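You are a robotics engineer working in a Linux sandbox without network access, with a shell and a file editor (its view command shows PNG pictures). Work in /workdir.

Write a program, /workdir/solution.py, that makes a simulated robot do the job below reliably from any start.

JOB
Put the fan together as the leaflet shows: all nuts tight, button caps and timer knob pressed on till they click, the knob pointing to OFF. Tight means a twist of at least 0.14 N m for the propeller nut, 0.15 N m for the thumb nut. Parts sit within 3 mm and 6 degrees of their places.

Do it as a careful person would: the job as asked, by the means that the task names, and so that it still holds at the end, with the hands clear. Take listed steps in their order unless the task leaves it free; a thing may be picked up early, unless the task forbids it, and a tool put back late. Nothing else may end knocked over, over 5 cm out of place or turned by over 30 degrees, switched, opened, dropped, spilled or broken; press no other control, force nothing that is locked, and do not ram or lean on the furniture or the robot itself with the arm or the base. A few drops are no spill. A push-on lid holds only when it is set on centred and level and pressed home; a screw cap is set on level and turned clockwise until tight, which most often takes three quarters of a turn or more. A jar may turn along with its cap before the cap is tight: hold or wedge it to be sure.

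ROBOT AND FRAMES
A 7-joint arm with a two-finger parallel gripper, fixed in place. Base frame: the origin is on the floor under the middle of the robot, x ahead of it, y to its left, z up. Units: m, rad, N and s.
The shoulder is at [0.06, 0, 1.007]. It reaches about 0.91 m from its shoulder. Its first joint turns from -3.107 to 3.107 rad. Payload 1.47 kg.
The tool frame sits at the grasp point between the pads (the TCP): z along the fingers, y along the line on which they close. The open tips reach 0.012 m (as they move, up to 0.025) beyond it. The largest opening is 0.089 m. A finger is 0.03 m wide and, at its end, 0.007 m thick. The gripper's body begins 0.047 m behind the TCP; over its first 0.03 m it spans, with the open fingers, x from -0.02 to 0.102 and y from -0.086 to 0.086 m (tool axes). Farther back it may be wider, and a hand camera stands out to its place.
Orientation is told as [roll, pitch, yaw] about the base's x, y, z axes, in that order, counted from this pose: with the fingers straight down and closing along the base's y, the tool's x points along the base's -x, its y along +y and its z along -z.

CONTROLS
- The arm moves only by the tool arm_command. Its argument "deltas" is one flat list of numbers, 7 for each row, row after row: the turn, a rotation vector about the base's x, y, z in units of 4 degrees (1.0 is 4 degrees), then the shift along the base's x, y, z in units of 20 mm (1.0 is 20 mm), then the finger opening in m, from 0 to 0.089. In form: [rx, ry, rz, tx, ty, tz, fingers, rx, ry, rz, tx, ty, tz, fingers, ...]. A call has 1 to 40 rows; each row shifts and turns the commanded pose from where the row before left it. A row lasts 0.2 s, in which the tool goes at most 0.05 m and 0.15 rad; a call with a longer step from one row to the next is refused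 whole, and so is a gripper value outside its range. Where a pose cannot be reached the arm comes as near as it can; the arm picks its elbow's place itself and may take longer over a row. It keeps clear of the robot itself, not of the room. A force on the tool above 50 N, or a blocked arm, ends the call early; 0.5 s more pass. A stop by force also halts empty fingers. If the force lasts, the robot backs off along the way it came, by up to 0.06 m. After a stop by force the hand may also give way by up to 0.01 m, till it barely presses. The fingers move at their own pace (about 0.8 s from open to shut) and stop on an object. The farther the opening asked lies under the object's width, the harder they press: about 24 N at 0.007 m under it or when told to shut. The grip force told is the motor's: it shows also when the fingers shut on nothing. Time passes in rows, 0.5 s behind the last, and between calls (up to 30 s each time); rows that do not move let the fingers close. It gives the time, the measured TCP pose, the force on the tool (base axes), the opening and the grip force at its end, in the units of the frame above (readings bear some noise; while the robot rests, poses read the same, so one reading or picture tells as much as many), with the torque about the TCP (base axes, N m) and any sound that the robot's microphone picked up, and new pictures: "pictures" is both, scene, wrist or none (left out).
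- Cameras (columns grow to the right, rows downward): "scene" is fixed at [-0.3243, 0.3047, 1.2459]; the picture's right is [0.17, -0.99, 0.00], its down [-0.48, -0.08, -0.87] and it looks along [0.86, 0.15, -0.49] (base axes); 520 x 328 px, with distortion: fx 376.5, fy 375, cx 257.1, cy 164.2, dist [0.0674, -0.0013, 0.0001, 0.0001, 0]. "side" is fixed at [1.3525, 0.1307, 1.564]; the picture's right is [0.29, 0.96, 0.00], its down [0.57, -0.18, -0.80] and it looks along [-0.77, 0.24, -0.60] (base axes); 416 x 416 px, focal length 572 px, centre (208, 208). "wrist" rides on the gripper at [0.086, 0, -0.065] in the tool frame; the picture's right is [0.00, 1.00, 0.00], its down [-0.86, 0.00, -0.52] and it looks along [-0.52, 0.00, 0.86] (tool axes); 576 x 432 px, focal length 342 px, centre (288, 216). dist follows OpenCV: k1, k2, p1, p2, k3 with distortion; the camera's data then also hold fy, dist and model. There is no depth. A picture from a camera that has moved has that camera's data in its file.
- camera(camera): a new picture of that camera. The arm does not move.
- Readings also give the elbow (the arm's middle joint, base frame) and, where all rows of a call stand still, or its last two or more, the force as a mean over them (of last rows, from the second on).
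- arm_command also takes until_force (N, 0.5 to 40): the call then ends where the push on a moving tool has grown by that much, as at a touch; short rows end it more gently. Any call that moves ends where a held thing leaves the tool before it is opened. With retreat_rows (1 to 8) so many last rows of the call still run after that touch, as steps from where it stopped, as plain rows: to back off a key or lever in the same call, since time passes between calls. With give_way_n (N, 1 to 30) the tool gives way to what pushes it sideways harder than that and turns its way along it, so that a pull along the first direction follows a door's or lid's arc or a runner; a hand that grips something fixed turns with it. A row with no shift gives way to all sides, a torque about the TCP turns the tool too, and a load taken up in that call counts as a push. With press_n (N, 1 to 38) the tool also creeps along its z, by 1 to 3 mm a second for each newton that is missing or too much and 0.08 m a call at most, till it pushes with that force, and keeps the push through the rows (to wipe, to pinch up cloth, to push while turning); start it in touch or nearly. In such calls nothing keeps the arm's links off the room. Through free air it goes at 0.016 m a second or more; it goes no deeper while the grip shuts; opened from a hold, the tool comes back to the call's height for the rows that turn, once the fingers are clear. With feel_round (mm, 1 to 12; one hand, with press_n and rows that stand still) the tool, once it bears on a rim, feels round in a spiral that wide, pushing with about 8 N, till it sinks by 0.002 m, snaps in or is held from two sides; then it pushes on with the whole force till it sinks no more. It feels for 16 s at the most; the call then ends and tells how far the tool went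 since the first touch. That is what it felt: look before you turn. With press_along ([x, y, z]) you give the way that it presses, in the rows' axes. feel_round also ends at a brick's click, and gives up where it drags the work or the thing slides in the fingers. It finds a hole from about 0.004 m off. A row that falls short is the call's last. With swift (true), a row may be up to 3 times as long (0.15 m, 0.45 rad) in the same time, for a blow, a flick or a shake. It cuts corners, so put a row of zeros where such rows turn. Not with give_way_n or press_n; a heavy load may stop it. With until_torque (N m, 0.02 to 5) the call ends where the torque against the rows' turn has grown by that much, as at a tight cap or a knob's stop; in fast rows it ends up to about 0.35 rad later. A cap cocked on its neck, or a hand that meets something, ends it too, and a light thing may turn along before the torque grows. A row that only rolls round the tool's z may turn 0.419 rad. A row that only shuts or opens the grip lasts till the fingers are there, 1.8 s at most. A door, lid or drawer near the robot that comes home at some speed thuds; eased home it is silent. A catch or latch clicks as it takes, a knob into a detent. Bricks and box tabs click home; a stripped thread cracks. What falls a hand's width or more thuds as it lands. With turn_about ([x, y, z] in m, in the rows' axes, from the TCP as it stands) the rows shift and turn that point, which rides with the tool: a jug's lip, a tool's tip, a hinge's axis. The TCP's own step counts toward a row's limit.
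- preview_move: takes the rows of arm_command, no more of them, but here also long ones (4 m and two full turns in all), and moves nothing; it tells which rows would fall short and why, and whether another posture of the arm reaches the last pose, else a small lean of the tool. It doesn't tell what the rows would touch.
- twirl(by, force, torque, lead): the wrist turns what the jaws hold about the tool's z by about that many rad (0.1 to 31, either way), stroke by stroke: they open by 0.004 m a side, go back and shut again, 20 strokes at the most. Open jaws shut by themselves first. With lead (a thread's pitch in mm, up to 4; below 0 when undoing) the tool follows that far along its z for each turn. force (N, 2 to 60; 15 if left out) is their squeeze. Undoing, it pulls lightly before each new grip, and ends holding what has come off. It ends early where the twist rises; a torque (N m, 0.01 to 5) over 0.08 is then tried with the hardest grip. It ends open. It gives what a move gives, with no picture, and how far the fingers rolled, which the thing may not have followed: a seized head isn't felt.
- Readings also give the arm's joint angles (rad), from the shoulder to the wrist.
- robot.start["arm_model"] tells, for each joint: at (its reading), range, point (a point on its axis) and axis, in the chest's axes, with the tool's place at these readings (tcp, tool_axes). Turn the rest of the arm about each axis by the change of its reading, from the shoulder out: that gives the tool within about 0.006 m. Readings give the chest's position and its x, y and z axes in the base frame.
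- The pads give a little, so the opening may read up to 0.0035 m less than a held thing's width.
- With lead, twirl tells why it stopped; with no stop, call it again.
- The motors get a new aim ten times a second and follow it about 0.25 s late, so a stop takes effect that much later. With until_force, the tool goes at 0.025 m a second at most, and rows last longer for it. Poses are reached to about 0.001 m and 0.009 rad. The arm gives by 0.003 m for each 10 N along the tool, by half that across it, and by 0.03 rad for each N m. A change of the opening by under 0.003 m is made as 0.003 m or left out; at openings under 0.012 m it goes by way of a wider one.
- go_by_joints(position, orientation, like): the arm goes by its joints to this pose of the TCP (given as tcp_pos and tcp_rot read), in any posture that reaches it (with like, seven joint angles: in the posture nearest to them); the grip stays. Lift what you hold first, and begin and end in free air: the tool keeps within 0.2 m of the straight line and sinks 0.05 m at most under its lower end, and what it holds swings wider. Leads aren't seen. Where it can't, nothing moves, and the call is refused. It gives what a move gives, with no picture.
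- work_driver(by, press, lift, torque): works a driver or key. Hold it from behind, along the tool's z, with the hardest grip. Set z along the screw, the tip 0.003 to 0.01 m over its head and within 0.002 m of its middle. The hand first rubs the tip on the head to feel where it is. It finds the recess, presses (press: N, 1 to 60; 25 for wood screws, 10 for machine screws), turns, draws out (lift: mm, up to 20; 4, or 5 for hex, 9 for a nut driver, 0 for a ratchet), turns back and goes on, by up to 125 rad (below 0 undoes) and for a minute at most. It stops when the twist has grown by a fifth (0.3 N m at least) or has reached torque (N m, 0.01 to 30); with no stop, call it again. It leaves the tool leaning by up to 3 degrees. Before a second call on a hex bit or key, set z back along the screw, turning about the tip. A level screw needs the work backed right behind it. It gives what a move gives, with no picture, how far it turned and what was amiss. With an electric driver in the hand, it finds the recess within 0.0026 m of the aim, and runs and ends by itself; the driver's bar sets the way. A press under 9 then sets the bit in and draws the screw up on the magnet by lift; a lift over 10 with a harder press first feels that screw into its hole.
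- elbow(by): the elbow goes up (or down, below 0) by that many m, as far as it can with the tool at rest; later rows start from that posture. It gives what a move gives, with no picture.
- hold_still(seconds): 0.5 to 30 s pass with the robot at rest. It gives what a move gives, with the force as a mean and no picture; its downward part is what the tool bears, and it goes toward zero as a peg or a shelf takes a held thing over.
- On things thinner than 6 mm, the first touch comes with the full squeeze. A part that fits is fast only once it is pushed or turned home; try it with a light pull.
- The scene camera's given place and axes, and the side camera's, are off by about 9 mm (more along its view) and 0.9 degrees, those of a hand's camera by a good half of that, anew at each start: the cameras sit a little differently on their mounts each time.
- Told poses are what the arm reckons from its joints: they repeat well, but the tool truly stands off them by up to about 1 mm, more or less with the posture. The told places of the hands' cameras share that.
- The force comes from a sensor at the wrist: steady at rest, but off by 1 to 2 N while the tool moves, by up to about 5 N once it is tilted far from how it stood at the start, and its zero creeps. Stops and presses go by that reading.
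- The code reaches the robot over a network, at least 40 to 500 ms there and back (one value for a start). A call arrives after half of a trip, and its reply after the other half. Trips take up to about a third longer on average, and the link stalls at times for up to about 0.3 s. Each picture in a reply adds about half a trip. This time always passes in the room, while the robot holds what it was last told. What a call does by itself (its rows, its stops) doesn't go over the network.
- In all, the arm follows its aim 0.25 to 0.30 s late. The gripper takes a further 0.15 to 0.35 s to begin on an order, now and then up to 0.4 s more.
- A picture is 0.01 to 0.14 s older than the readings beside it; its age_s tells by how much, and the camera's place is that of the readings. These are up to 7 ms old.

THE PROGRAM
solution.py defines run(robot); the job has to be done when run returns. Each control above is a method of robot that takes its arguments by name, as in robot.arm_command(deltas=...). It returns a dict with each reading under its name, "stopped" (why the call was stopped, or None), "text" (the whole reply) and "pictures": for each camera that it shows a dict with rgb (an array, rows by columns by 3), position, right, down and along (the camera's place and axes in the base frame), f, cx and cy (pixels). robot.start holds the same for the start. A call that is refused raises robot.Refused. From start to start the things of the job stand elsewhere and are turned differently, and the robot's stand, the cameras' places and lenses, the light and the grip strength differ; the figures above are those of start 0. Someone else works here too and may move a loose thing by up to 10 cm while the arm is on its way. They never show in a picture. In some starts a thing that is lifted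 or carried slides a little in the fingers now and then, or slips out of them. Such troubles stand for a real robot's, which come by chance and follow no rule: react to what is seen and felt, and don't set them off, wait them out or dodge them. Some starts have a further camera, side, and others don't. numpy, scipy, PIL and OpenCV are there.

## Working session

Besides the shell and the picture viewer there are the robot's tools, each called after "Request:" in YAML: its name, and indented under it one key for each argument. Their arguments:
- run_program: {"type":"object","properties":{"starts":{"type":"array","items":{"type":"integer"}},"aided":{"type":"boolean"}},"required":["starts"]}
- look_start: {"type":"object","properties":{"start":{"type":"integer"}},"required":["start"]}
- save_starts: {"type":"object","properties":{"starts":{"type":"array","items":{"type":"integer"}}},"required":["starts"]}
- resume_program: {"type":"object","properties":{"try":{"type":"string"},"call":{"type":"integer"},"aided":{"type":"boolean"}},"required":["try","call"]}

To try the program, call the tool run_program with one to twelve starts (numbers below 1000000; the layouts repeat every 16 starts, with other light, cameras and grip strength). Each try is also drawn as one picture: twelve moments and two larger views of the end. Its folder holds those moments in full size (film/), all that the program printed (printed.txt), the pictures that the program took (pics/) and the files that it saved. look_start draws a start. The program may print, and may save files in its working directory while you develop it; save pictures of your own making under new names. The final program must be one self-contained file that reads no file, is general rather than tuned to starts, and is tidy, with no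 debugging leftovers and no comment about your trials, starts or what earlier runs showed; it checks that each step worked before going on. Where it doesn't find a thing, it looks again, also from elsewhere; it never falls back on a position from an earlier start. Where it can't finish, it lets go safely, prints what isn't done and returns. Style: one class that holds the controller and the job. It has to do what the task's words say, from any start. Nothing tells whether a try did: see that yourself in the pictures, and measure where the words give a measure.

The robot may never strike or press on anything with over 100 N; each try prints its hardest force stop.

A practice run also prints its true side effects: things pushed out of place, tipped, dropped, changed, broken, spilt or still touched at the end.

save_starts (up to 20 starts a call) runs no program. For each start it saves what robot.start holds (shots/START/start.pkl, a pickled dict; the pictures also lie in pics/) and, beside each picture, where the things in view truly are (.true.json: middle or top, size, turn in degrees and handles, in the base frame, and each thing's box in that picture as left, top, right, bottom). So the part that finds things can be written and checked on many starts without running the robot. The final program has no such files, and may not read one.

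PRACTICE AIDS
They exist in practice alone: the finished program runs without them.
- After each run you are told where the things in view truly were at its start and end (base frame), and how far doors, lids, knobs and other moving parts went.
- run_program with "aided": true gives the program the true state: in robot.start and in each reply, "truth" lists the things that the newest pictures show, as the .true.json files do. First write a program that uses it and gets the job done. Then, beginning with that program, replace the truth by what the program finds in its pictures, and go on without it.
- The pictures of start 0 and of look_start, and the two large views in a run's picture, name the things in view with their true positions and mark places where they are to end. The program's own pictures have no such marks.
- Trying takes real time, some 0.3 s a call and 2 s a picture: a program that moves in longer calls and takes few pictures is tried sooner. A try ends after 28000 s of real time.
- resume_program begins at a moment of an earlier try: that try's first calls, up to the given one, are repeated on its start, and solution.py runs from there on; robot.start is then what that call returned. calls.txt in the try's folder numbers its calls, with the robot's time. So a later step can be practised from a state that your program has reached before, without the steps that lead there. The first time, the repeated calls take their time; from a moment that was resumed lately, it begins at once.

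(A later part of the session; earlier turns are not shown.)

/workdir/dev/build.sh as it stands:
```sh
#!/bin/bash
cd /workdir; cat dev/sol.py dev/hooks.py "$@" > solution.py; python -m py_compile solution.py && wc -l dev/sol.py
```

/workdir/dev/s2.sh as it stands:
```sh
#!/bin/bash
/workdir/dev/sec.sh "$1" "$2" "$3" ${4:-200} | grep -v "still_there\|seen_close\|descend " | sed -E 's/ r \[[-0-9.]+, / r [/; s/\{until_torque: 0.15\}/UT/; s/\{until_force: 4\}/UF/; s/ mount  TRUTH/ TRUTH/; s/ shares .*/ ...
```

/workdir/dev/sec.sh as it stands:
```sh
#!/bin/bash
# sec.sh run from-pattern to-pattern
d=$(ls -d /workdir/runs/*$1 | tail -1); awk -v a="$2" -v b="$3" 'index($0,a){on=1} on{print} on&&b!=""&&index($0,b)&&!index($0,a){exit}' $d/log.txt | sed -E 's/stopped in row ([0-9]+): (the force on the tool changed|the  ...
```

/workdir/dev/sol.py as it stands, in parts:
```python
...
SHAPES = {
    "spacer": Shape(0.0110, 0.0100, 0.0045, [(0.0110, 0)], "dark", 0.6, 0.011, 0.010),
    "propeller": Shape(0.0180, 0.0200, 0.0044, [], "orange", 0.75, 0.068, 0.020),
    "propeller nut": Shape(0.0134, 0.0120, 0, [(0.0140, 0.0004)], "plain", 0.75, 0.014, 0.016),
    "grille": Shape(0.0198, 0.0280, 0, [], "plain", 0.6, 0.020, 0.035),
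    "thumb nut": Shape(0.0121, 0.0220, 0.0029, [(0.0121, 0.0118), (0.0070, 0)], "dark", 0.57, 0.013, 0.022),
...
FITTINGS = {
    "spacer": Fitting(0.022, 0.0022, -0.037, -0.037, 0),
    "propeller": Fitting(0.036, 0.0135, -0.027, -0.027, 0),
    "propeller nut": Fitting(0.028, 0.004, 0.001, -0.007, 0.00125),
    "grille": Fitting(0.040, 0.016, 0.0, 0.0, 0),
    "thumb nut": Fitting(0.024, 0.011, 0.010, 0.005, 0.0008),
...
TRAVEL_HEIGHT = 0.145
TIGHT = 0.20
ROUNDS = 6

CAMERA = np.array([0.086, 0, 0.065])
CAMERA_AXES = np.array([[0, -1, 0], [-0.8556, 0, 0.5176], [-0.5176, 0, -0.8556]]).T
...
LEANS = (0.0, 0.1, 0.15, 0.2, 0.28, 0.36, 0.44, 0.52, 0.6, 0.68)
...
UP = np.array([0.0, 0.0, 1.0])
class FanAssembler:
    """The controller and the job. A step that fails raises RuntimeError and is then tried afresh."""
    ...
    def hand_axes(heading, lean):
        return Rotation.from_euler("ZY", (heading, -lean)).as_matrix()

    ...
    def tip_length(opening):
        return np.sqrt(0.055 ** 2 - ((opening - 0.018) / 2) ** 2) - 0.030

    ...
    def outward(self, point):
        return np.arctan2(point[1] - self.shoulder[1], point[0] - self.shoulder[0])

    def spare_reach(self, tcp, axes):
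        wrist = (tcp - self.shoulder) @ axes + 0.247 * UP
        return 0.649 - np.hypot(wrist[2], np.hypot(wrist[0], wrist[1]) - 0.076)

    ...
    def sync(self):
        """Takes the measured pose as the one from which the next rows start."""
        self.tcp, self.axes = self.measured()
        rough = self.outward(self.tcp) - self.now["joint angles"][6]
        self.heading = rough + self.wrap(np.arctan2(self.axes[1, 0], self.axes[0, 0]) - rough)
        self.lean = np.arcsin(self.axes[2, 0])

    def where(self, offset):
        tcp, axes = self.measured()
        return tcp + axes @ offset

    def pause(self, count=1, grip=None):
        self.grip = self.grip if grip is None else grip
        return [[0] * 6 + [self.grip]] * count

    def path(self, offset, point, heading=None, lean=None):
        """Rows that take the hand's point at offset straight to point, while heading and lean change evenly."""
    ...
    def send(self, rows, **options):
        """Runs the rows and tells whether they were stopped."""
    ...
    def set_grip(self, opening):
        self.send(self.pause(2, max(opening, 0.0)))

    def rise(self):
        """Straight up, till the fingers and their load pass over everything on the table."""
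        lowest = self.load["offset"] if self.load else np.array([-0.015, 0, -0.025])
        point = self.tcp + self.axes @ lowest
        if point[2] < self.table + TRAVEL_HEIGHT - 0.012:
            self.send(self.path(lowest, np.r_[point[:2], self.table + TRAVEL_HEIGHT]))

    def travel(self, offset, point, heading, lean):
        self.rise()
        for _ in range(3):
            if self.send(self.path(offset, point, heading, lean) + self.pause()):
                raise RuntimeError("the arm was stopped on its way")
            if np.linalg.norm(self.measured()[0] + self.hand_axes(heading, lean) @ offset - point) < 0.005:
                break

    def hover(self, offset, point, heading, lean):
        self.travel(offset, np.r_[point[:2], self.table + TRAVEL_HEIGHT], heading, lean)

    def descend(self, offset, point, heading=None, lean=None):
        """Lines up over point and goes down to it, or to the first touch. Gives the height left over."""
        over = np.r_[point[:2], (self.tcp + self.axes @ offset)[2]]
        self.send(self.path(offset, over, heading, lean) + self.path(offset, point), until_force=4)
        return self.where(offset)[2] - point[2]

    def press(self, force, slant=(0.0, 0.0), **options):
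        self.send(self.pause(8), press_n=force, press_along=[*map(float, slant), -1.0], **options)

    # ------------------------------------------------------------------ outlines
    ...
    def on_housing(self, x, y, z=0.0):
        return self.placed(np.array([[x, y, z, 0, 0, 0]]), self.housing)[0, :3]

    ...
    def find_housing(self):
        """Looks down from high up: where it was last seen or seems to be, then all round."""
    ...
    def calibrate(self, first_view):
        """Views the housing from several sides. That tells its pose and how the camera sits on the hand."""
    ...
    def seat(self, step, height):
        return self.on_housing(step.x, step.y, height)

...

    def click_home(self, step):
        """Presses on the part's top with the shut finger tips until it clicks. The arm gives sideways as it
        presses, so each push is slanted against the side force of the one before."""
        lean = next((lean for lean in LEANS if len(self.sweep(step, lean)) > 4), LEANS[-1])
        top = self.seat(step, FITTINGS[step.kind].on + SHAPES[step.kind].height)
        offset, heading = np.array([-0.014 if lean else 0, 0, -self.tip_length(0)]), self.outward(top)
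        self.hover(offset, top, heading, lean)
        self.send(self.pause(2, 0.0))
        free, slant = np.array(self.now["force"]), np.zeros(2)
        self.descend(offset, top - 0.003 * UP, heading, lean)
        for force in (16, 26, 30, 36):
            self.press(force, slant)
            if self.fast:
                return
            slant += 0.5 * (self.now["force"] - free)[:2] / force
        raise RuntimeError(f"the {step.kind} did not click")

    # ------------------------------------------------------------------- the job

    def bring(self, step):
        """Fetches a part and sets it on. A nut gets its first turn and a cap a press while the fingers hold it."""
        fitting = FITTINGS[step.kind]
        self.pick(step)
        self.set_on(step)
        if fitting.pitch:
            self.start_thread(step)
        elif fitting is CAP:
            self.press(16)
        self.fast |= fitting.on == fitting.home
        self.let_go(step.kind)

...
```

View /workdir/tmp/a.png

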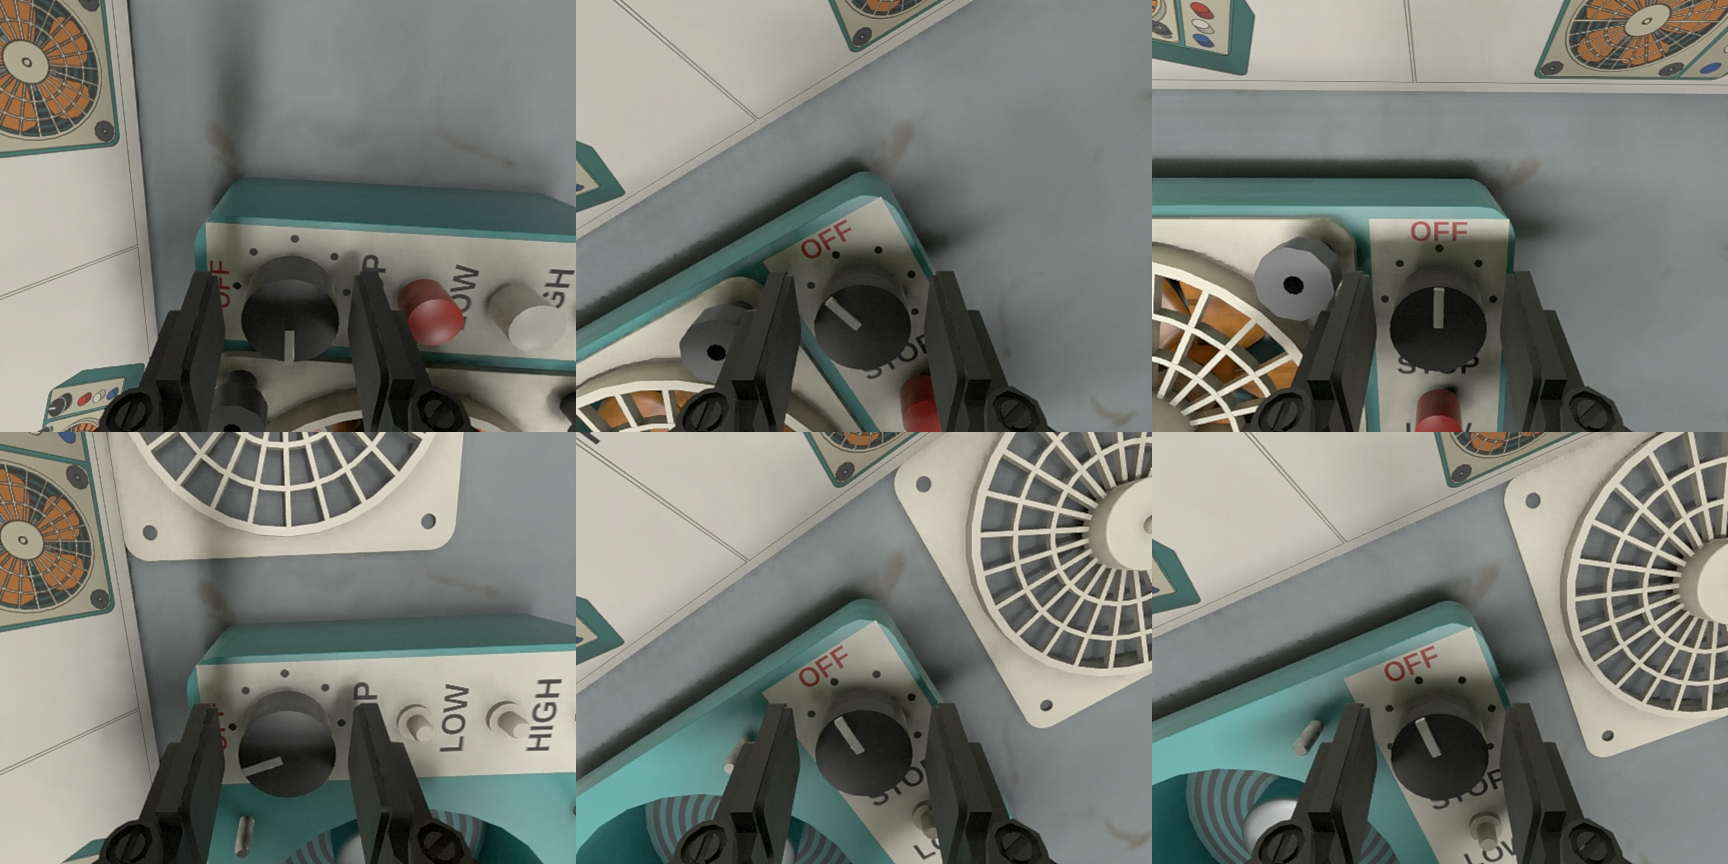

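```bash
cd /workdir; cat > tmp/only.py <<'EOF'
def _only(self):
    self.calibrate(self.find_housing())
    top=self.on_housing(0.116,0.025,0.0006)
    for lean in (0.0,0.2):
        heading=self.outward(top); out=np.array([np.cos(heading),np.sin(heading)])
        offset=np.array([-0.014 if lean else 0,0,-self.tip_length(0)])
        self.hover(offset,top,heading,lean); self.send(self.pause(2,0.0))
        for k in (0,-0.2,-0.4,'give'):
            self.sync(); self.send(self.path(offset,top+0.01*UP,heading,lean)+self.pause(2))
            free=np.array(self.now['force'])
            self.descend(offset,top-0.003*UP,heading,lean); p0=self.where(offset)
            for f in (16,26):
                try:
                    if k=='give': self.press(f,give_way_n=2)
                    else: self.press(f,k*out)
                except Exception as e: print(k,str(e)[:100]); break
                F=self.now['force']-free; d=(self.where(offset)-p0)*1000
                print(lean,k,f,'Fr %.1f Fz %.1f dr %.1f dz %.1f lean %.3f'%(F[:2]@out,F[2],d[:2]@out,d[2],self.lean))
    self.rise()
FanAssembler.assemble = _only
EOF
dev/build.sh tmp/only.py
```

```text
1031 dev/sol.py
```

Request:
run_program:
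  starts: [16]
  aided: true

```text
start 16: the program ran to its end; ended at 107 s after 55 calls; force stops 0; side effects: none; picture: runs/031_start16/film.png
truly, at the start (base frame, m): shaft spacer middle [0.297, 0.386, 0.745], turned 95.0 degrees; orange propeller middle [0.645, 0.419, 0.75], turned 39.0 degrees; front grille middle [0.55, 0.613, 0.757], turned 0.0 degrees; propeller nut middle [0.393, 0.44, 0.748], turned -11.0 degrees; thumb nut middle [0.141, 0.346, 0.751], turned -76.0 degrees; thumb nut middle [0.111, 0.423, 0.751], turned -170.0 degrees; thumb nut middle [0.336, 0.437, 0.751], turned 101.0 degrees; thumb nut middle [0.193, 0.384, 0.751], turned 174.0 degrees; red button cap middle [0.257, 0.37, 0.747], turned -173.0 degrees; white button cap middle [0.143, 0.483, 0.747], turned 65.0 degrees; blue button cap middle [0.469, 0.465, 0.747], turned 134.0 degrees; timer knob middle [0.438, 0.382, 0.749], turned 83.0 degrees
truly, at the end (base frame, m): shaft spacer middle [0.297, 0.386, 0.745], turned 95.0 degrees; orange propeller middle [0.645, 0.419, 0.75], turned 39.0 degrees; front grille middle [0.55, 0.613, 0.757], turned 0.0 degrees; propeller nut middle [0.393, 0.44, 0.748], turned -11.0 degrees; thumb nut middle [0.141, 0.346, 0.751], turned -76.0 degrees; thumb nut middle [0.111, 0.423, 0.751], turned -170.0 degrees; thumb nut middle [0.336, 0.437, 0.751], turned 101.0 degrees; thumb nut middle [0.193, 0.384, 0.751], turned 174.0 degrees; red button cap middle [0.257, 0.37, 0.747], turned -173.0 degrees; white button cap middle [0.143, 0.483, 0.747], turned 65.0 degrees; blue button cap middle [0.469, 0.465, 0.747], turned 134.0 degrees; timer knob middle [0.438, 0.382, 0.749], turned 83.0 degrees; fan housing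 middle [0.313, 0.565, 0.781], turned 0.0 degrees; leaflet middle [0.384, 0.795, 0.873], turned 0.0 degrees; glass chimney middle [0.095, 0.63, 0.802], turned 0.0 degrees; smoke cap middle [0.09, 0.49, 0.754], turned 0.0 degrees
0.0 0 16 Fr -5.7 Fz 15.8 dr 0.0 dz -0.1 lean 0.002
0.0 0 26 Fr -11.3 Fz 25.2 dr 0.2 dz -0.1 lean 0.002
0.0 -0.2 16 Fr 1.3 Fz 5.3 dr 0.0 dz 0.0 lean 0.011
0.0 -0.2 26 Fr -0.6 Fz 15.5 dr 0.0 dz 0.0 lean 0.014
0.0 -0.4 16 Fr -5.7 Fz 3.5 dr -0.1 dz -0.2 lean 0.021
0.0 -0.4 26 Fr -3.5 Fz 13.0 dr -0.2 dz -0.1 lean 0.033
0.0 give 16 Fr -15.9 Fz 2.4 dr 0.1 dz -0.2 lean -0.002
0.0 give 26 Fr -12.7 Fz 12.1 dr 0.2 dz -0.2 lean 0.002
0.2 0 16 Fr -7.7 Fz 16.2 dr 0.5 dz 0.1 lean 0.201
0.2 0 26 Fr -14.2 Fz 26.4 dr 0.8 dz -0.0 lean 0.201
0.2 -0.2 16 Fr 1.3 Fz 3.7 dr 0.0 dz -0.1 lean 0.216
0.2 -0.2 26 Fr -0.8 Fz 13.6 dr 0.1 dz -0.2 lean 0.223
0.2 -0.4 16 Fr -2.7 Fz 1.9 dr 0.6 dz -0.1 lean 0.220
0.2 -0.4 26 Fr -2.4 Fz 13.0 dr 0.3 dz -0.1 lean 0.234
0.2 give 16 Fr -8.3 Fz -0.7 dr 0.8 dz -0.2 lean 0.197
0.2 give 26 Fr -8.7 Fz 9.2 dr 0.8 dz -0.4 lean 0.173
done 0 sim 107.0 real 114
```

```bash
cd /workdir; sed -n '/^<< calibrate/,$p' runs/031_start16/log.txt | sed -E "s/STOP stopped in row/STOP/" | cut -c1-170 | head -30; grep -h -B2 -A3 "'press_n': 16" runs/029_start35/log.txt | cut -c1-170 | head -14;  grep -h -B2 -A3 "'press_n': 4" runs/029_start35/log.txt | cut -c1-170 | head -14
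```

```text
<< calibrate  None [0.285, 0.5647, 0.8052, -0.004] mount [0.003, -0.0007, -0.0051, -0.0011, -0.0086, -0.007] TRUTH [0.313, 0.565] z 0.74 yaw 0.0 tilt 0
  #16 29.8 13  p [0.4018, 0.5894, 0.9081] r [-0.005, 0.003, -2.096] F [-0.4, -0.3, -0.3] T 0.01 op 0.089 0.2  
  #17 32.1 2  p [0.4017, 0.5895, 0.9083] r [-0.005, 0.005, -2.096] F [-0.4, -0.4, -0.2] T 0.0 op 0.0 23.1  
  #18 33.8 4  p [0.4012, 0.5889, 0.8396] r [0.004, -0.002, -2.096] F [-0.5, -0.5, -0.1] T 0.0 op 0.0 22.8  
  #19 35.7 2 {'until_force': 4} p [0.4012, 0.5902, 0.8306] r [0.003, -0.002, -2.098] F [0.1, 0.1, 0.7] T -0.01 op 0.0 21.9 STOP 2: the force on the tool changed by as muc
<< descend  0.0035 
  #20 38.2 8 {'press_n': 16} p [0.4011, 0.5902, 0.8305] r [0.004, 0.002, -2.096] F [-3.3, -5.5, 15.7] T 0.01 op 0.0 22.5  
  #21 40.7 8 {'press_n': 26} p [0.4012, 0.5903, 0.8305] r [0.004, 0.002, -2.096] F [-6.2, -10.3, 25.1] T 0.02 op 0.0 21.5  
  #22 42.1 3  p [0.4014, 0.5901, 0.8305] r [-0.005, 0.004, -2.096] F [-1.6, -1.3, 11.8] T -0.01 op 0.0 22.2  
  #23 43.6 2 {'until_force': 4} p [0.401, 0.5901, 0.8306] r [-0.005, 0.0, -2.096] F [0.4, 2.0, -0.2] T -0.01 op 0.0 22.7 STOP 2: the force on the tool changed by as much 
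<< descend  0.0035 
  #24 46.1 8 {'press_n': 16} p [0.4009, 0.5899, 0.8306] r [-0.005, 0.011, -2.096] F [-1.1, -0.1, 17.1] T -0.02 op 0.0 21.7  
  #25 48.6 8 {'press_n': 26} p [0.4009, 0.5898, 0.8306] r [-0.005, 0.014, -2.096] F [-2.2, -1.6, 27.3] T -0.03 op 0.0 21.5  
  #26 50.1 3  p [0.4009, 0.5899, 0.8306] r [-0.002, 0.005, -2.094] F [2.9, 7.3, 13.0] T 0.0 op 0.0 21.9  
  #27 51.5 2 {'until_force': 4} p [0.4008, 0.5899, 0.8307] r [-0.004, 0.005, -2.094] F [-0.4, 0.5, 0.7] T 0.0 op 0.0 22.1 STOP 2: the force on the tool changed by as much
<< descend  0.0036 
  #28 54.0 8 {'press_n': 16} p [0.4007, 0.5894, 0.8305] r [-0.002, 0.021, -2.095] F [0.9, 1.9, 16.5] T 0.01 op 0.0 21.7  
  #29 56.5 8 {'press_n': 26} p [0.4005, 0.5891, 0.8306] r [-0.004, 0.033, -2.094] F [1.7, 3.9, 26.0] T 0.01 op 0.0 21.8  
  #30 57.9 3  p [0.4004, 0.5895, 0.8303] r [0.003, 0.004, -2.093] F [4.3, 10.4, 13.9] T 0.02 op 0.0 21.7  
  #31 59.5 2 {'until_force': 4} p [0.4002, 0.5896, 0.8304] r [0.001, 0.005, -2.093] F [-0.3, 0.6, 0.5] T 0.0 op 0.0 21.6 STOP 2: the force on the tool changed by as much 
<< descend  0.0033 
  #32 62.0 8 {'press_n': 16, 'give_way_n': 2} p [0.4003, 0.5899, 0.8302] r [0.005, -0.002, -2.092] F [-3.1, -3.7, 16.3] T 0.0 op 0.0 22.0  
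  #33 64.4 8 {'press_n': 26, 'give_way_n': 2} p [0.4004, 0.5898, 0.8302] r [0.002, 0.002, -2.092] F [-1.0, -1.2, 26.0] T 0.0 op 0.0 21.6  
  #34 66.5 2  p [0.3964, 0.5844, 0.8857] r [0.004, -0.028, -2.092] F [-0.4, -0.4, -0.3] T 0.0 op 0.0 22.7  
  #35 68.0 3  p [0.4016, 0.5919, 0.8874] r [0.002, 0.171, -2.093] F [0.0, -0.3, -0.1] T 0.01 op 0.0 22.4  
  #36 70.0 2  p [0.4015, 0.5915, 0.8881] r [0.002, 0.169, -2.093] F [0.0, -0.4, 0.0] T 0.01 op 0.0 22.4  
  #37 71.3 2  p [0.4015, 0.5915, 0.8879] r [0.002, 0.169, -2.093] F [0.1, -0.5, 0.2] T 0.02 op 0.0 22.4  
  #38 72.6 2  p [0.4015, 0.5915, 0.888] r [0.002, 0.169, -2.093] F [0.0, -0.5, 0.1] T 0.02 op 0.0 22.3  
  #39 74.3 4  p [0.406, 0.5975, 0.8425] r [-0.002, 0.199, -2.098] F [-0.1, -0.6, -0.1] T 0.02 op 0.0 22.8  
  #40 76.1 2 {'until_force': 4} p [0.4062, 0.5975, 0.8327] r [-0.002, 0.197, -2.098] F [-0.3, -0.8, 0.8] T 0.01 op 0.0 21.5 STOP 2: the force on the tool changed by as mu
  #298 786.2 2 {'until_force': 4} p [0.3999, 0.4931, 0.8385] r [0.002, 0.0, -1.677] F [-0.7, -0.2, 0.2] T 0.01 op 0.0185 22.0 STOP stopped in row 2: the force on the tool
<< descend  0.0015 
  #299 788.6 8 {'press_n': 16} p [0.3999, 0.4934, 0.8362] r [0.003, 0.002, -1.679] F [-5.7, -7.2, 15.2] T -0.01 op 0.0185 22.5  heard: snap
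  #300 790.5 2  p [0.3999, 0.4934, 0.8362] r [0.003, 0.002, -1.679] F [-0.6, 0.0, -0.6] T 0.02 op 0.0307 0.0  
  #301 791.6 2  p [0.3992, 0.4927, 0.8995] r [0.003, 0.0, -1.679] F [-0.6, -0.1, -0.8] T 0.03 op 0.0307 0.0  
  #302 793.3 5  p [0.4036, 0.4989, 0.9193] r [-0.002, 0.096, -2.169] F [-0.5, 0.0, -0.4] T 0.01 op 0.0307 0.2  
--
  #316 816.8 2 {'until_force': 4} p [0.3992, 0.5284, 0.8392] r [-0.002, -0.004, -1.847] F [-0.4, -0.1, -0.2] T 0.01 op 0.0185 22.9 STOP stopped in row 2: the force on the
<< descend  0.0016 
  #317 819.2 8 {'press_n': 16} p [0.3997, 0.5289, 0.8373] r [0.002, 0.004, -1.847] F [-3.9, -7.2, 15.9] T 0.04 op 0.0185 22.9  heard: snap
  #318 821.1 2  p [0.3997, 0.5289, 0.8373] r [0.0, 0.004, -1.847] F [-0.6, -0.2, -0.5] T 0.02 op 0.0307 0.1  
  #319 822.4 2  p [0.3991, 0.5284, 0.8983] r [0.0, 0.002, -1.847] F [-0.6, -0.2, -0.3] T 0.01 op 0.0307 0.0  
  #320 823.9 4  p [0.4027, 0.5331, 0.9178] r [-0.004, 0.095, -2.138] F [-0.5, -0.1, -0.7] T 0.0 op 0.0307 0.1  
--
<< descend  0.0008 
>> start_thread ['propeller nut(0,0)'] t 141.9
  #71 150.2 37 {'press_n': 4} p [0.2853, 0.5619, 0.8323] r [0.002, -0.005, 1.929] F [-0.4, -1.4, 3.7] T 0.02 op 0.0266 27.1  
  #72 151.1 1  p [0.2853, 0.5619, 0.8324] r [0.002, -0.005, 1.93] F [-0.1, -0.6, 2.4] T -0.03 op 0.0266 26.4  
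  #73 152.0 1  p [0.2853, 0.5619, 0.8324] r [0.002, -0.005, 1.93] F [0.4, 0.4, 0.7] T -0.03 op 0.0266 26.5  
  #74 152.9 1  p [0.2853, 0.5619, 0.8324] r [0.002, -0.003, 1.93] F [0.8, 1.0, -2.0] T -0.01 op 0.0266 26.6  
--
<< descend  0.0018 
>> start_thread ['thumb nut(-0.071,-0.071)'] t 283.7
  #125 291.9 37 {'press_n': 4} p [0.2149, 0.4896, 0.8494] r [-0.005, 0.0, 1.999] F [-0.7, 1.5, 3.6] T 0.03 op 0.0233 27.2  
<< start_thread  None 
  #126 293.7 2  p [0.2149, 0.4896, 0.8494] r [-0.007, 0.002, 1.997] F [0.0, 0.1, -0.2] T 0.01 op 0.0363 0.1  
>> screw_down ['thumb nut(-0.071,-0.071)', 0.0089, 0.0] t 293.7
--
```

```bash
cd /workdir; python - <<'EOF'
s=open('dev/sol.py').read()
def rep(a,b):
    global s
    assert s.count(a)==1,(s.count(a),a); s=s.replace(a,b)
def between(a,b,new):
    global s
    i=s.index(a); j=s.index(b,i); s=s[:i]+new+s[j:]
rep('''    def press(self, force, slant=(0.0, 0.0), **options):
        self.send(self.pause(8), press_n=force, press_along=[*map(float, slant), -1.0], **options)
''','''    def press(self, force, slant=0.0, **options):
        """Presses down. The arm gives outwards under load; a slant towards the robot makes up for that."""
        way = -UP - slant * self.hand_axes(self.outward(self.tcp), 0)[:, 0]
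        self.send(self.pause(12), press_n=force, press_along=way.tolist(), **options)
''')
rep("ROUNDS = 6\n","ROUNDS = 6\nSLANT = 0.22\n")
rep("            self.press(16)\n","            self.press(16, SLANT)\n")
rep('''< 0.005:
                break
''','''< 0.005:
                break
            self.sync()
''')
between("    def click_home(","    # ------------------------------------------------------------------- the job",'''    def click_home(self, step):
        """Presses on the part's top with the shut finger tips until it clicks."""
        top = self.seat(step, FITTINGS[step.kind].on + SHAPES[step.kind].height)
        heading, over = self.outward(top), np.r_[top[:2], self.table + TRAVEL_HEIGHT]
        for lean in LEANS:
            axes, offset = self.hand_axes(heading, lean), np.array([-0.014 if lean else 0, 0, -self.tip_length(0)])
            if self.spare_reach(over - axes @ offset, axes) > 0.008:
                break
        self.hover(offset, top, heading, lean)
        self.set_grip(0.0)
        self.descend(offset, top - 0.003 * UP, heading, lean)
        for force in (22, 28, 36):
            if not self.fast:
                self.press(force, SLANT)
        self.rise()
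        self.sync()
        if not self.fast:
            raise RuntimeError(f"the {step.kind} did not click")

''')
rep("self.pause(2, max(opening, 0.0))","self.pause(2, opening)")
open('dev/sol.py','w').write(s)
EOF
: > tmp/only.py; dev/build.sh
```

```text
1037 dev/sol.py
```

Request:
run_program:
  starts: [33,43,49,50,52,54,56,63]
  aided: true

```text
start 33: the program ran to its end; ended at 1257 s after 534 calls; force stops 0; side effects: none; picture: runs/032_start33/film.png
truly, at the start (base frame, m): shaft spacer middle [0.262, 0.456, 0.745], turned -172.0 degrees; orange propeller middle [0.638, 0.484, 0.75], turned -105.0 degrees; front grille middle [0.554, 0.686, 0.757], turned 2.0 degrees; propeller nut middle [0.093, 0.481, 0.748], turned -150.0 degrees; thumb nut middle [0.509, 0.468, 0.751], turned -148.0 degrees; thumb nut middle [0.139, 0.65, 0.751], turned 141.0 degrees; thumb nut middle [0.354, 0.439, 0.751], turned 80.0 degrees; thumb nut middle [0.169, 0.508, 0.751], turned -109.0 degrees; red button cap middle [0.283, 0.537, 0.747], turned 9.0 degrees; white button cap middle [0.468, 0.556, 0.747], turned 17.0 degrees; blue button cap middle [0.15, 0.583, 0.747], turned 166.0 degrees; timer knob middle [0.396, 0.514, 0.749], turned -111.0 degrees; filler cap middle [0.045, 0.51, 0.748], turned 0.0 degrees; smoke cap middle [0.09, 0.59, 0.754], turned 0.0 degrees; cork seal middle [-0.025, 0.51, 0.744], turned 0.0 degrees; glass chimney middle [0.095, 0.73, 0.802], turned 0.0 degrees
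truly, at the end (base frame, m): shaft spacer middle [0.284, 0.665, 0.773], turned -168.0 degrees; orange propeller middle [0.286, 0.664, 0.788], turned -73.0 degrees; front grille middle [0.283, 0.665, 0.823], turned 0.0 degrees; propeller nut middle [0.284, 0.664, 0.806], turned 32.0 degrees; thumb nut middle [0.355, 0.594, 0.821], turned -34.0 degrees; thumb nut middle [0.355, 0.736, 0.821], turned 154.0 degrees; thumb nut middle [0.186, 0.541, 0.752], turned -152.0 degrees; thumb nut middle [0.213, 0.593, 0.821], turned -29.0 degrees; red button cap middle [0.283, 0.537, 0.747], turned 9.0 degrees; white button cap middle [0.468, 0.556, 0.747], turned 17.0 degrees; blue button cap middle [0.15, 0.583, 0.747], turned 166.0 degrees; timer knob middle [0.396, 0.514, 0.749], turned -111.0 degrees; fan housing middle [0.312, 0.665, 0.781], turned 0.0 degrees; glass chimney middle [0.095, 0.73, 0.802], turned 0.0 degrees; smoke cap middle [0.09, 0.59, 0.754], turned 0.0 degrees; filler cap middle [0.045, 0.51, 0.748], turned 0.0 degrees
the grille does not lie straight in the fingers
the arm was stopped on its way
the thumb nut was not found
the thumb nut was not found
the thumb nut was not found
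the thumb nut was not found
the thumb nut was not found
Not done: thumb nut, blue cap, white cap, red cap, knob - the thumb nut is not home
done 7 sim 1257.1 real 1550

start 43: the program ran to its end; ended at 1033 s after 411 calls; force stops 0; side effects: none; picture: runs/032_start43/film.png
truly, at the start (base frame, m): shaft spacer middle [0.193, 0.37, 0.745], turned -50.0 degrees; orange propeller middle [0.672, 0.401, 0.75], turned -86.0 degrees; front grille middle [0.63, 0.611, 0.757], turned 0.0 degrees; propeller nut middle [0.491, 0.386, 0.748], turned 84.0 degrees; thumb nut middle [0.428, 0.423, 0.751], turned 105.0 degrees; thumb nut middle [0.369, 0.401, 0.751], turned -115.0 degrees; thumb nut middle [0.139, 0.332, 0.751], turned 176.0 degrees; thumb nut middle [0.137, 0.558, 0.751], turned 63.0 degrees; red button cap middle [0.531, 0.491, 0.747], turned 150.0 degrees; white button cap middle [0.496, 0.446, 0.747], turned -107.0 degrees; blue button cap middle [0.207, 0.433, 0.747], turned -43.0 degrees; timer knob middle [0.273, 0.438, 0.749], turned -95.0 degrees; filler cap middle [0.095, 0.41, 0.748], turned 0.0 degrees; smoke cap middle [0.14, 0.49, 0.754], turned 0.0 degrees; glass chimney middle [0.145, 0.63, 0.802], turned 0.0 degrees; cork seal middle [0.025, 0.41, 0.744], turned 0.0 degrees
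truly, at the end (base frame, m): shaft spacer middle [0.333, 0.566, 0.773], turned -55.0 degrees; orange propeller middle [0.336, 0.566, 0.788], turned -55.0 degrees; front grille middle [0.333, 0.566, 0.823], turned -1.0 degrees; propeller nut middle [0.333, 0.565, 0.806], turned -86.0 degrees; thumb nut middle [0.262, 0.495, 0.821], turned -147.0 degrees; thumb nut middle [0.405, 0.636, 0.821], turned -77.0 degrees; thumb nut middle [0.263, 0.637, 0.821], turned -85.0 degrees; thumb nut middle [0.404, 0.494, 0.821], turned 130.0 degrees; red button cap middle [0.449, 0.566, 0.816], turned -172.0 degrees; white button cap middle [0.449, 0.531, 0.816], turned -87.0 degrees; blue button cap middle [0.449, 0.496, 0.816], turned -108.0 degrees; timer knob middle [0.45, 0.616, 0.818], turned -1.0 degrees; fan housing middle [0.361, 0.565, 0.781], turned 0.0 degrees; leaflet middle [0.435, 0.794, 0.873], turned 0.0 degrees; glass chimney middle [0.145, 0.63, 0.802], turned 0.0 degrees; smoke cap middle [0.14, 0.49, 0.754], turned 0.0 degrees
done 12 sim 1033.2 real 1290

start 49: the program ran to its end; ended at 283 s after 148 calls; force stops 0; side effects: none; picture: runs/032_start49/film.png
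truly, at the start (base frame, m): shaft spacer middle [0.262, 0.456, 0.745], turned -172.0 degrees; orange propeller middle [0.638, 0.484, 0.75], turned -105.0 degrees; front grille middle [0.554, 0.686, 0.757], turned 2.0 degrees; propeller nut middle [0.093, 0.481, 0.748], turned -150.0 degrees; thumb nut middle [0.509, 0.467, 0.751], turned -148.0 degrees; thumb nut middle [0.139, 0.65, 0.751], turned 141.0 degrees; thumb nut middle [0.355, 0.439, 0.751], turned 80.0 degrees; thumb nut middle [0.169, 0.508, 0.751], turned -109.0 degrees; red button cap middle [0.283, 0.537, 0.747], turned 9.0 degrees; white button cap middle [0.468, 0.556, 0.747], turned 17.0 degrees; blue button cap middle [0.15, 0.583, 0.747], turned 166.0 degrees; timer knob middle [0.397, 0.514, 0.749], turned -111.0 degrees; cork seal middle [-0.025, 0.51, 0.744], turned 0.0 degrees; burner collar middle [-0.115, 0.51, 0.753], turned 0.0 degrees; filler cap middle [0.045, 0.51, 0.748], turned 0.0 degrees; chimney holder middle [-0.205, 0.515, 0.747], turned 0.0 degrees
truly, at the end (base frame, m): shaft spacer middle [0.285, 0.666, 0.773], turned -169.0 degrees; orange propeller middle [0.288, 0.666, 0.788], turned -63.0 degrees; front grille middle [0.554, 0.686, 0.757], turned 2.0 degrees; propeller nut middle [0.093, 0.481, 0.748], turned -150.0 degrees; thumb nut middle [0.509, 0.467, 0.751], turned -148.0 degrees; thumb nut middle [0.139, 0.65, 0.751], turned 141.0 degrees; thumb nut middle [0.355, 0.439, 0.751], turned 80.0 degrees; thumb nut middle [0.169, 0.508, 0.751], turned -109.0 degrees; red button cap middle [0.283, 0.537, 0.747], turned 9.0 degrees; white button cap middle [0.468, 0.556, 0.747], turned 17.0 degrees; blue button cap middle [0.15, 0.583, 0.747], turned 166.0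 degrees; timer knob middle [0.397, 0.514, 0.749], turned -111.0 degrees; fan housing middle [0.313, 0.666, 0.781], turned 0.0 degrees; leaflet middle [0.385, 0.894, 0.873], turned 0.0 degrees; smoke cap middle [0.09, 0.59, 0.754], turned 0.0 degrees; glass chimney middle [0.095, 0.73, 0.802], turned 0.0 degrees
the propeller slipped out of the fingers
the propeller did not click
the propeller did not click
the propeller did not click
the propeller did not click
the propeller did not click
Not done: propeller, propeller nut, grille, thumb nut, thumb nut, thumb nut, thumb nut, blue cap, white cap, red cap, knob - the propeller is not home
done 1 sim 282.6 real 253

start 50: the program ran to its end; ended at 939 s after 386 calls; force stops 0; side effects: none; picture: runs/032_start50/film.png
truly, at the start (base frame, m): shaft spacer middle [0.06, 0.371, 0.745], turned 87.0 degrees; orange propeller middle [0.542, 0.419, 0.75], turned 80.0 degrees; front grille middle [0.5, 0.613, 0.757], turned 0.0 degrees; propeller nut middle [0.054, 0.422, 0.748], turned 26.0 degrees; thumb nut middle [0.152, 0.342, 0.751], turned -89.0 degrees; thumb nut middle [0.107, 0.505, 0.751], turned 101.0 degrees; thumb nut middle [0.126, 0.424, 0.751], turned 158.0 degrees; thumb nut middle [0.227, 0.364, 0.751], turned -6.0 degrees; red button cap middle [0.418, 0.424, 0.747], turned 156.0 degrees; white button cap middle [0.433, 0.49, 0.747], turned 14.0 degrees; blue button cap middle [0.259, 0.425, 0.747], turned 22.0 degrees; timer knob middle [0.398, 0.374, 0.749], turned 71.0 degrees; fan housing middle [0.263, 0.565, 0.781], turned 0.0 degrees
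truly, at the end (base frame, m): shaft spacer middle [0.234, 0.565, 0.773], turned 70.0 degrees; orange propeller middle [0.231, 0.564, 0.788], turned 112.0 degrees; front grille middle [0.234, 0.565, 0.823], turned 0.0 degrees; propeller nut middle [0.233, 0.565, 0.806], turned 174.0 degrees; thumb nut middle [0.304, 0.494, 0.821], turned 5.0 degrees; thumb nut middle [0.305, 0.636, 0.821], turned 111.0 degrees; thumb nut middle [0.162, 0.494, 0.821], turned -104.0 degrees; thumb nut middle [0.163, 0.636, 0.821], turned 117.0 degrees; red button cap middle [0.349, 0.566, 0.816], turned -179.0 degrees; white button cap middle [0.349, 0.531, 0.816], turned 46.0 degrees; blue button cap middle [0.349, 0.496, 0.816], turned -20.0 degrees; timer knob middle [0.35, 0.616, 0.818], turned -1.0 degrees; fan housing middle [0.261, 0.565, 0.781], turned 0.0 degrees; leaflet middle [0.335, 0.794, 0.873], turned 0.0 degrees; glass chimney middle [0.045, 0.63, 0.802], turned 0.0 degrees; smoke cap middle [0.04, 0.49, 0.754], turned 0.0 degrees
done 12 sim 939.2 real 1231

start 52: the program ran to its end; ended at 1093 s after 412 calls; force stops 0; side effects: none; picture: runs/032_start52/film.png
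truly, at the start (base frame, m): shaft spacer middle [0.275, 0.415, 0.745], turned -131.0 degrees; orange propeller middle [0.573, 0.472, 0.75], turned 93.0 degrees; front grille middle [0.5, 0.663, 0.757], turned 0.0 degrees; propeller nut middle [0.353, 0.472, 0.748], turned 16.0 degrees; thumb nut middle [0.103, 0.602, 0.751], turned -130.0 degrees; thumb nut middle [0.048, 0.431, 0.751], turned -150.0 degrees; thumb nut middle [0.264, 0.47, 0.751], turned -19.0 degrees; thumb nut middle [0.123, 0.417, 0.751], turned 62.0 degrees; red button cap middle [0.2, 0.421, 0.747], turned 169.0 degrees; white button cap middle [0.406, 0.391, 0.747], turned -161.0 degrees; blue button cap middle [0.158, 0.475, 0.747], turned 10.0 degrees; timer knob middle [0.448, 0.465, 0.749], turned 139.0 degrees; filler cap middle [-0.005, 0.46, 0.748], turned 0.0 degrees; smoke cap middle [0.04, 0.54, 0.754], turned 0.0 degrees; cork seal middle [-0.075, 0.46, 0.744], turned 0.0 degrees; glass chimney middle [0.045, 0.68, 0.802], turned 0.0 degrees
truly, at the end (base frame, m): shaft spacer middle [0.233, 0.616, 0.773], turned -120.0 degrees; orange propeller middle [0.231, 0.616, 0.788], turned 133.0 degrees; front grille middle [0.232, 0.617, 0.823], turned 0.0 degrees; propeller nut middle [0.233, 0.616, 0.806], turned -160.0 degrees; thumb nut middle [0.162, 0.545, 0.821], turned -109.0 degrees; thumb nut middle [0.304, 0.545, 0.821], turned -85.0 degrees; thumb nut middle [0.304, 0.687, 0.821], turned -1.0 degrees; thumb nut middle [0.162, 0.687, 0.821], turned 159.0 degrees; red button cap middle [0.349, 0.618, 0.816], turned 175.0 degrees; white button cap middle [0.349, 0.583, 0.816], turned -129.0 degrees; blue button cap middle [0.349, 0.548, 0.816], turned 0.0 degrees;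 timer knob middle [0.349, 0.668, 0.818], turned -1.0 degrees; fan housing middle [0.26, 0.616, 0.781], turned 0.0 degrees; leaflet middle [0.335, 0.844, 0.873], turned 0.0 degrees; glass chimney middle [0.045, 0.68, 0.802], turned 0.0 degrees; smoke cap middle [0.04, 0.54, 0.754], turned 0.0 degrees
done 12 sim 1093.0 real 1315

start 54: the program ran to its end; ended at 909 s after 379 calls; force stops 0; side effects: none; picture: runs/032_start54/film.png
truly, at the start (base frame, m): shaft spacer middle [0.137, 0.401, 0.745], turned 101.0 degrees; orange propeller middle [0.572, 0.403, 0.75], turned 165.0 degrees; front grille middle [0.5, 0.613, 0.757], turned 0.0 degrees; propeller nut middle [0.274, 0.368, 0.748], turned 6.0 degrees; thumb nut middle [0.298, 0.424, 0.751], turned 11.0 degrees; thumb nut middle [0.172, 0.444, 0.751], turned -7.0 degrees; thumb nut middle [0.448, 0.492, 0.751], turned -12.0 degrees; thumb nut middle [0.242, 0.416, 0.751], turned 114.0 degrees; red button cap middle [0.321, 0.349, 0.747], turned 169.0 degrees; white button cap middle [0.11, 0.545, 0.747], turned 156.0 degrees; blue button cap middle [0.086, 0.49, 0.747], turned -91.0 degrees; timer knob middle [0.383, 0.346, 0.749], turned 111.0 degrees; fan housing middle [0.263, 0.565, 0.781], turned 0.0 degrees
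truly, at the end (base frame, m): shaft spacer middle [0.235, 0.566, 0.773], turned 94.0 degrees; orange propeller middle [0.235, 0.564, 0.788], turned -161.0 degrees; front grille middle [0.235, 0.567, 0.823], turned 0.0 degrees; propeller nut middle [0.235, 0.566, 0.806], turned 169.0 degrees; thumb nut middle [0.306, 0.495, 0.821], turned 117.0 degrees; thumb nut middle [0.307, 0.637, 0.821], turned 90.0 degrees; thumb nut middle [0.165, 0.638, 0.821], turned 112.0 degrees; thumb nut middle [0.164, 0.496, 0.821], turned -111.0 degrees; red button cap middle [0.351, 0.568, 0.816], turned -170.0 degrees; white button cap middle [0.351, 0.533, 0.816], turned 54.0 degrees; blue button cap middle [0.351, 0.498, 0.816], turned 144.0 degrees; timer knob middle [0.352, 0.618, 0.818], turned 0.0 degrees; fan housing middle [0.263, 0.566, 0.781], turned 0.0 degrees; leaflet middle [0.335, 0.794, 0.873], turned 0.0 degrees; glass chimney middle [0.045, 0.63, 0.802], turned 0.0 degrees; smoke cap middle [0.04, 0.49, 0.754], turned 0.0 degrees
done 12 sim 908.9 real 1140

start 56: the program ran to its end; ended at 1215 s after 436 calls; force stops 0; side effects: none; picture: runs/032_start56/film.png
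truly, at the start (base frame, m): shaft spacer middle [0.429, 0.429, 0.745], turned -5.0 degrees; orange propeller middle [0.65, 0.478, 0.75], turned -74.0 degrees; front grille middle [0.6, 0.663, 0.757], turned 0.0 degrees; propeller nut middle [0.525, 0.457, 0.748], turned -4.0 degrees; thumb nut middle [0.314, 0.409, 0.751], turned -10.0 degrees; thumb nut middle [0.198, 0.561, 0.751], turned 35.0 degrees; thumb nut middle [0.357, 0.436, 0.751], turned 178.0 degrees; thumb nut middle [0.286, 0.459, 0.751], turned -85.0 degrees; red button cap middle [0.235, 0.453, 0.747], turned 84.0 degrees; white button cap middle [0.479, 0.468, 0.747], turned -71.0 degrees; blue button cap middle [0.353, 0.486, 0.747], turned 35.0 degrees; timer knob middle [0.408, 0.485, 0.749], turned 84.0 degrees; smoke cap middle [0.14, 0.54, 0.754], turned 0.0 degrees; fan housing middle [0.363, 0.615, 0.781], turned 0.0 degrees; filler cap middle [0.095, 0.46, 0.748], turned 0.0 degrees; glass chimney middle [0.145, 0.68, 0.802], turned 0.0 degrees
truly, at the end (base frame, m): shaft spacer middle [0.335, 0.611, 0.773], turned -2.0 degrees; orange propeller middle [0.337, 0.612, 0.788], turned -45.0 degrees; front grille middle [0.333, 0.612, 0.823], turned 1.0 degrees; propeller nut middle [0.334, 0.612, 0.806], turned -151.0 degrees; thumb nut middle [0.406, 0.541, 0.821], turned 89.0 degrees; thumb nut middle [0.264, 0.54, 0.821], turned -152.0 degrees; thumb nut middle [0.404, 0.683, 0.821], turned -164.0 degrees; thumb nut middle [0.262, 0.682, 0.821], turned -55.0 degrees; red button cap middle [0.45, 0.615, 0.816], turned 83.0 degrees; white button cap middle [0.45, 0.58, 0.816], turned -46.0 degrees; blue button cap middle [0.451, 0.545, 0.816], turned 7.0 degrees; timer knob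 middle [0.449, 0.665, 0.818], turned 2.0 degrees; fan housing middle [0.361, 0.612, 0.781], turned 0.0 degrees; leaflet middle [0.435, 0.844, 0.873], turned 0.0 degrees; glass chimney middle [0.145, 0.68, 0.802], turned 0.0 degrees; smoke cap middle [0.14, 0.54, 0.754], turned 0.0 degrees
done 12 sim 1215.0 real 1580

start 63: the program ran to its end; ended at 1358 s after 456 calls; force stops 0; side effects: none; picture: runs/032_start63/film.png
truly, at the start (base frame, m): shaft spacer middle [0.295, 0.426, 0.745], turned 27.0 degrees; orange propeller middle [0.628, 0.462, 0.75], turned -10.0 degrees; front grille middle [0.6, 0.663, 0.757], turned 0.0 degrees; propeller nut middle [0.345, 0.433, 0.748], turned 136.0 degrees; thumb nut middle [0.136, 0.41, 0.751], turned 161.0 degrees; thumb nut middle [0.439, 0.484, 0.751], turned 98.0 degrees; thumb nut middle [0.153, 0.462, 0.751], turned -155.0 degrees; thumb nut middle [0.291, 0.484, 0.751], turned 23.0 degrees; red button cap middle [0.207, 0.438, 0.747], turned 96.0 degrees; white button cap middle [0.246, 0.437, 0.747], turned -113.0 degrees; blue button cap middle [0.377, 0.483, 0.747], turned 97.0 degrees; timer knob middle [0.5, 0.431, 0.749], turned 32.0 degrees; fan housing middle [0.363, 0.615, 0.781], turned 0.0 degrees
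truly, at the end (base frame, m): shaft spacer middle [0.333, 0.618, 0.773], turned 54.0 degrees; orange propeller middle [0.333, 0.621, 0.788], turned 16.0 degrees; front grille middle [0.333, 0.619, 0.823], turned -1.0 degrees; propeller nut middle [0.333, 0.618, 0.806], turned -47.0 degrees; thumb nut middle [0.264, 0.691, 0.821], turned 143.0 degrees; thumb nut middle [0.403, 0.546, 0.821], turned 178.0 degrees; thumb nut middle [0.406, 0.688, 0.821], turned -155.0 degrees; thumb nut middle [0.261, 0.549, 0.821], turned 145.0 degrees; red button cap middle [0.449, 0.618, 0.816], turned 90.0 degrees; white button cap middle [0.449, 0.583, 0.816], turned -68.0 degrees; blue button cap middle [0.448, 0.548, 0.816], turned 36.0 degrees; timer knob middle [0.45, 0.668, 0.818], turned -2.0 degrees; fan housing middle [0.361, 0.618, 0.781], turned -1.0 degrees; leaflet middle [0.449, 0.849, 0.873], turned 1.0 degrees; glass chimney middle [0.145, 0.68, 0.802], turned 0.0 degrees; smoke cap middle [0.14, 0.54, 0.754], turned 0.0 degrees
the knob did not go on
done 12 sim 1357.1 real 1743
```

```bash
cd /workdir; dev/s2.sh 032_start49 "<< pick  None {'kind': 'propeller'" ">> click_home" 230; echo; grep -n "arm was stopped" runs/032_start33/log.txt; n=$(grep -n "the arm was stopped" runs/032_start33/log.txt | head -1 | cut -d: -f1); sed -n "$((n-16)),$((n+14))p" runs/032_start33/log.txt | cut -c1-330
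```

```text
<< pick  None {kind: propeller, offset: [-0.018, -0.0, -0.0398], lean: 0.6, turn: -0.6528}
  #83 145.1 12  p [0.2817, 0.6575, 0.9259] r [0.601, -1.899] F [0.4, -0.5, -0.1] T 0.04 op 0.0332 15.9  
<< measure_load  None {kind: propeller, offset: [-0.0175, 0.0014, -0.0402], lean: 0.6, turn: -0.6528} foot [0.283, 0.6658, 0.8829] yaw 33.8 TRUTH [0.286, 0.666] z 0.876 yaw -75.0 tilt 4
<< track_housing  True [0.2829, 0.6635, 0.8044, 0.0021] TRUTH [0.313, 0.665] z 0.74 yaw 0.0 tilt 0
  #85 149.4 3 UF p [0.2811, 0.6547, 0.8752] r [0.601, -1.899] F [0.1, -0.6, 0.3] T 0.02 op 0.0332 16.5  
  #86 152.1 3 UF p [0.2817, 0.6561, 0.8416] r [0.606, -1.89] F [0.0, -0.6, 1.0] T 0.02 op 0.0332 15.9 STOP r3 the force on the tool changed
  #87 155.2 12 {press_n: 8} p [0.282, 0.6568, 0.8416] r [0.607, -1.895] F [0.1, -1.2, 7.0] T 0.05 op 0.0328 15.4  
  #88 159.3 12 {press_n: 10, feel_round: 4} p [0.282, 0.6537, 0.8251] r [0.581, -1.909] F [0.9, -0.8, 2.0] T 0.02 op 0.0244 1.0 STOP stopped in row 12: the held thing left the tool; the command the tool went since the firs
  #89 160.8 2  p [0.2819, 0.6541, 0.8243] r [0.586, -1.913] F [0.3, -0.5, 0.6] T 0.04 op 0.0476 0.0  
>> inspect [propeller(0,0)] t 160.8
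  #90 162.1 2  p [0.2814, 0.6539, 0.9128] r [0.588, -1.91] F [0.1, -0.5, 0.7] T 0.02 op 0.0476 0.0  
  #91 164.4 4  p [0.3562, 0.5964, 0.8938] r [0.546, -1.894] F [0.3, -0.7, 0.4] T 0.05 op 0.0476 0.1  
<< track_housing  True [0.284, 0.6643, 0.8044, -0.0006] TRUTH [0.313, 0.665] z 0.74 yaw 0.0 tilt 0
<< height_on_place  -0.0275 TRUTH [0.288, 0.666] z 0.778 yaw -63.0 tilt 0
<< inspect  [-0.0275, False] 
>> click_home [propeller(0,0)] t 164.4
sed: invalid option -- '1'
Usage: sed [OPTION]... {script-only-if-no-other-script} [input-file]...

  -n, --quiet, --silent
                 suppress automatic printing of pattern space
      --debug
                 annotate program execution
  -e script, --expression=script
                 add the script to the commands to be executed
  -f script-file, --file=script-file
                 add the contents of script-file to the commands to be executed
  --follow-symlinks
                 follow symlinks when processing in place
  -i[SUFFIX], --in-place[=SUFFIX]
                 edit files in place (makes backup if SUFFIX supplied)
  -l N, --line-length=N
                 specify the desired line-wrap length for the 'l' command
  --posix
                 disable all GNU extensions.
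  -E, -r, --regexp-extended
                 use extended regular expressions in the script
                 (for portability use POSIX -E).
  -s, --separate
                 consider files as separate rather than as a single,
                 continuous long stream.
      --sandbox
                 operate in sandbox mode (disable e/r/w commands).
  -u, --unbuffered
                 load minimal amounts of data from the input files and flush
                 the output buffers more often
  -z, --null-data
                 separate lines by NUL characters
      --help     display this help and exit
      --version  output version information and exit

If no -e, --expression, -f, or --file option is given, then the first
non-option argument is taken as the sed script to interpret.  All
remaining arguments are names of input files; if no input files are
specified, then the standard input is read.

GNU sed home page: <https://www.gnu.org/software/sed/>.
General help using GNU software: <https://www.gnu.org/gethelp/>.
```

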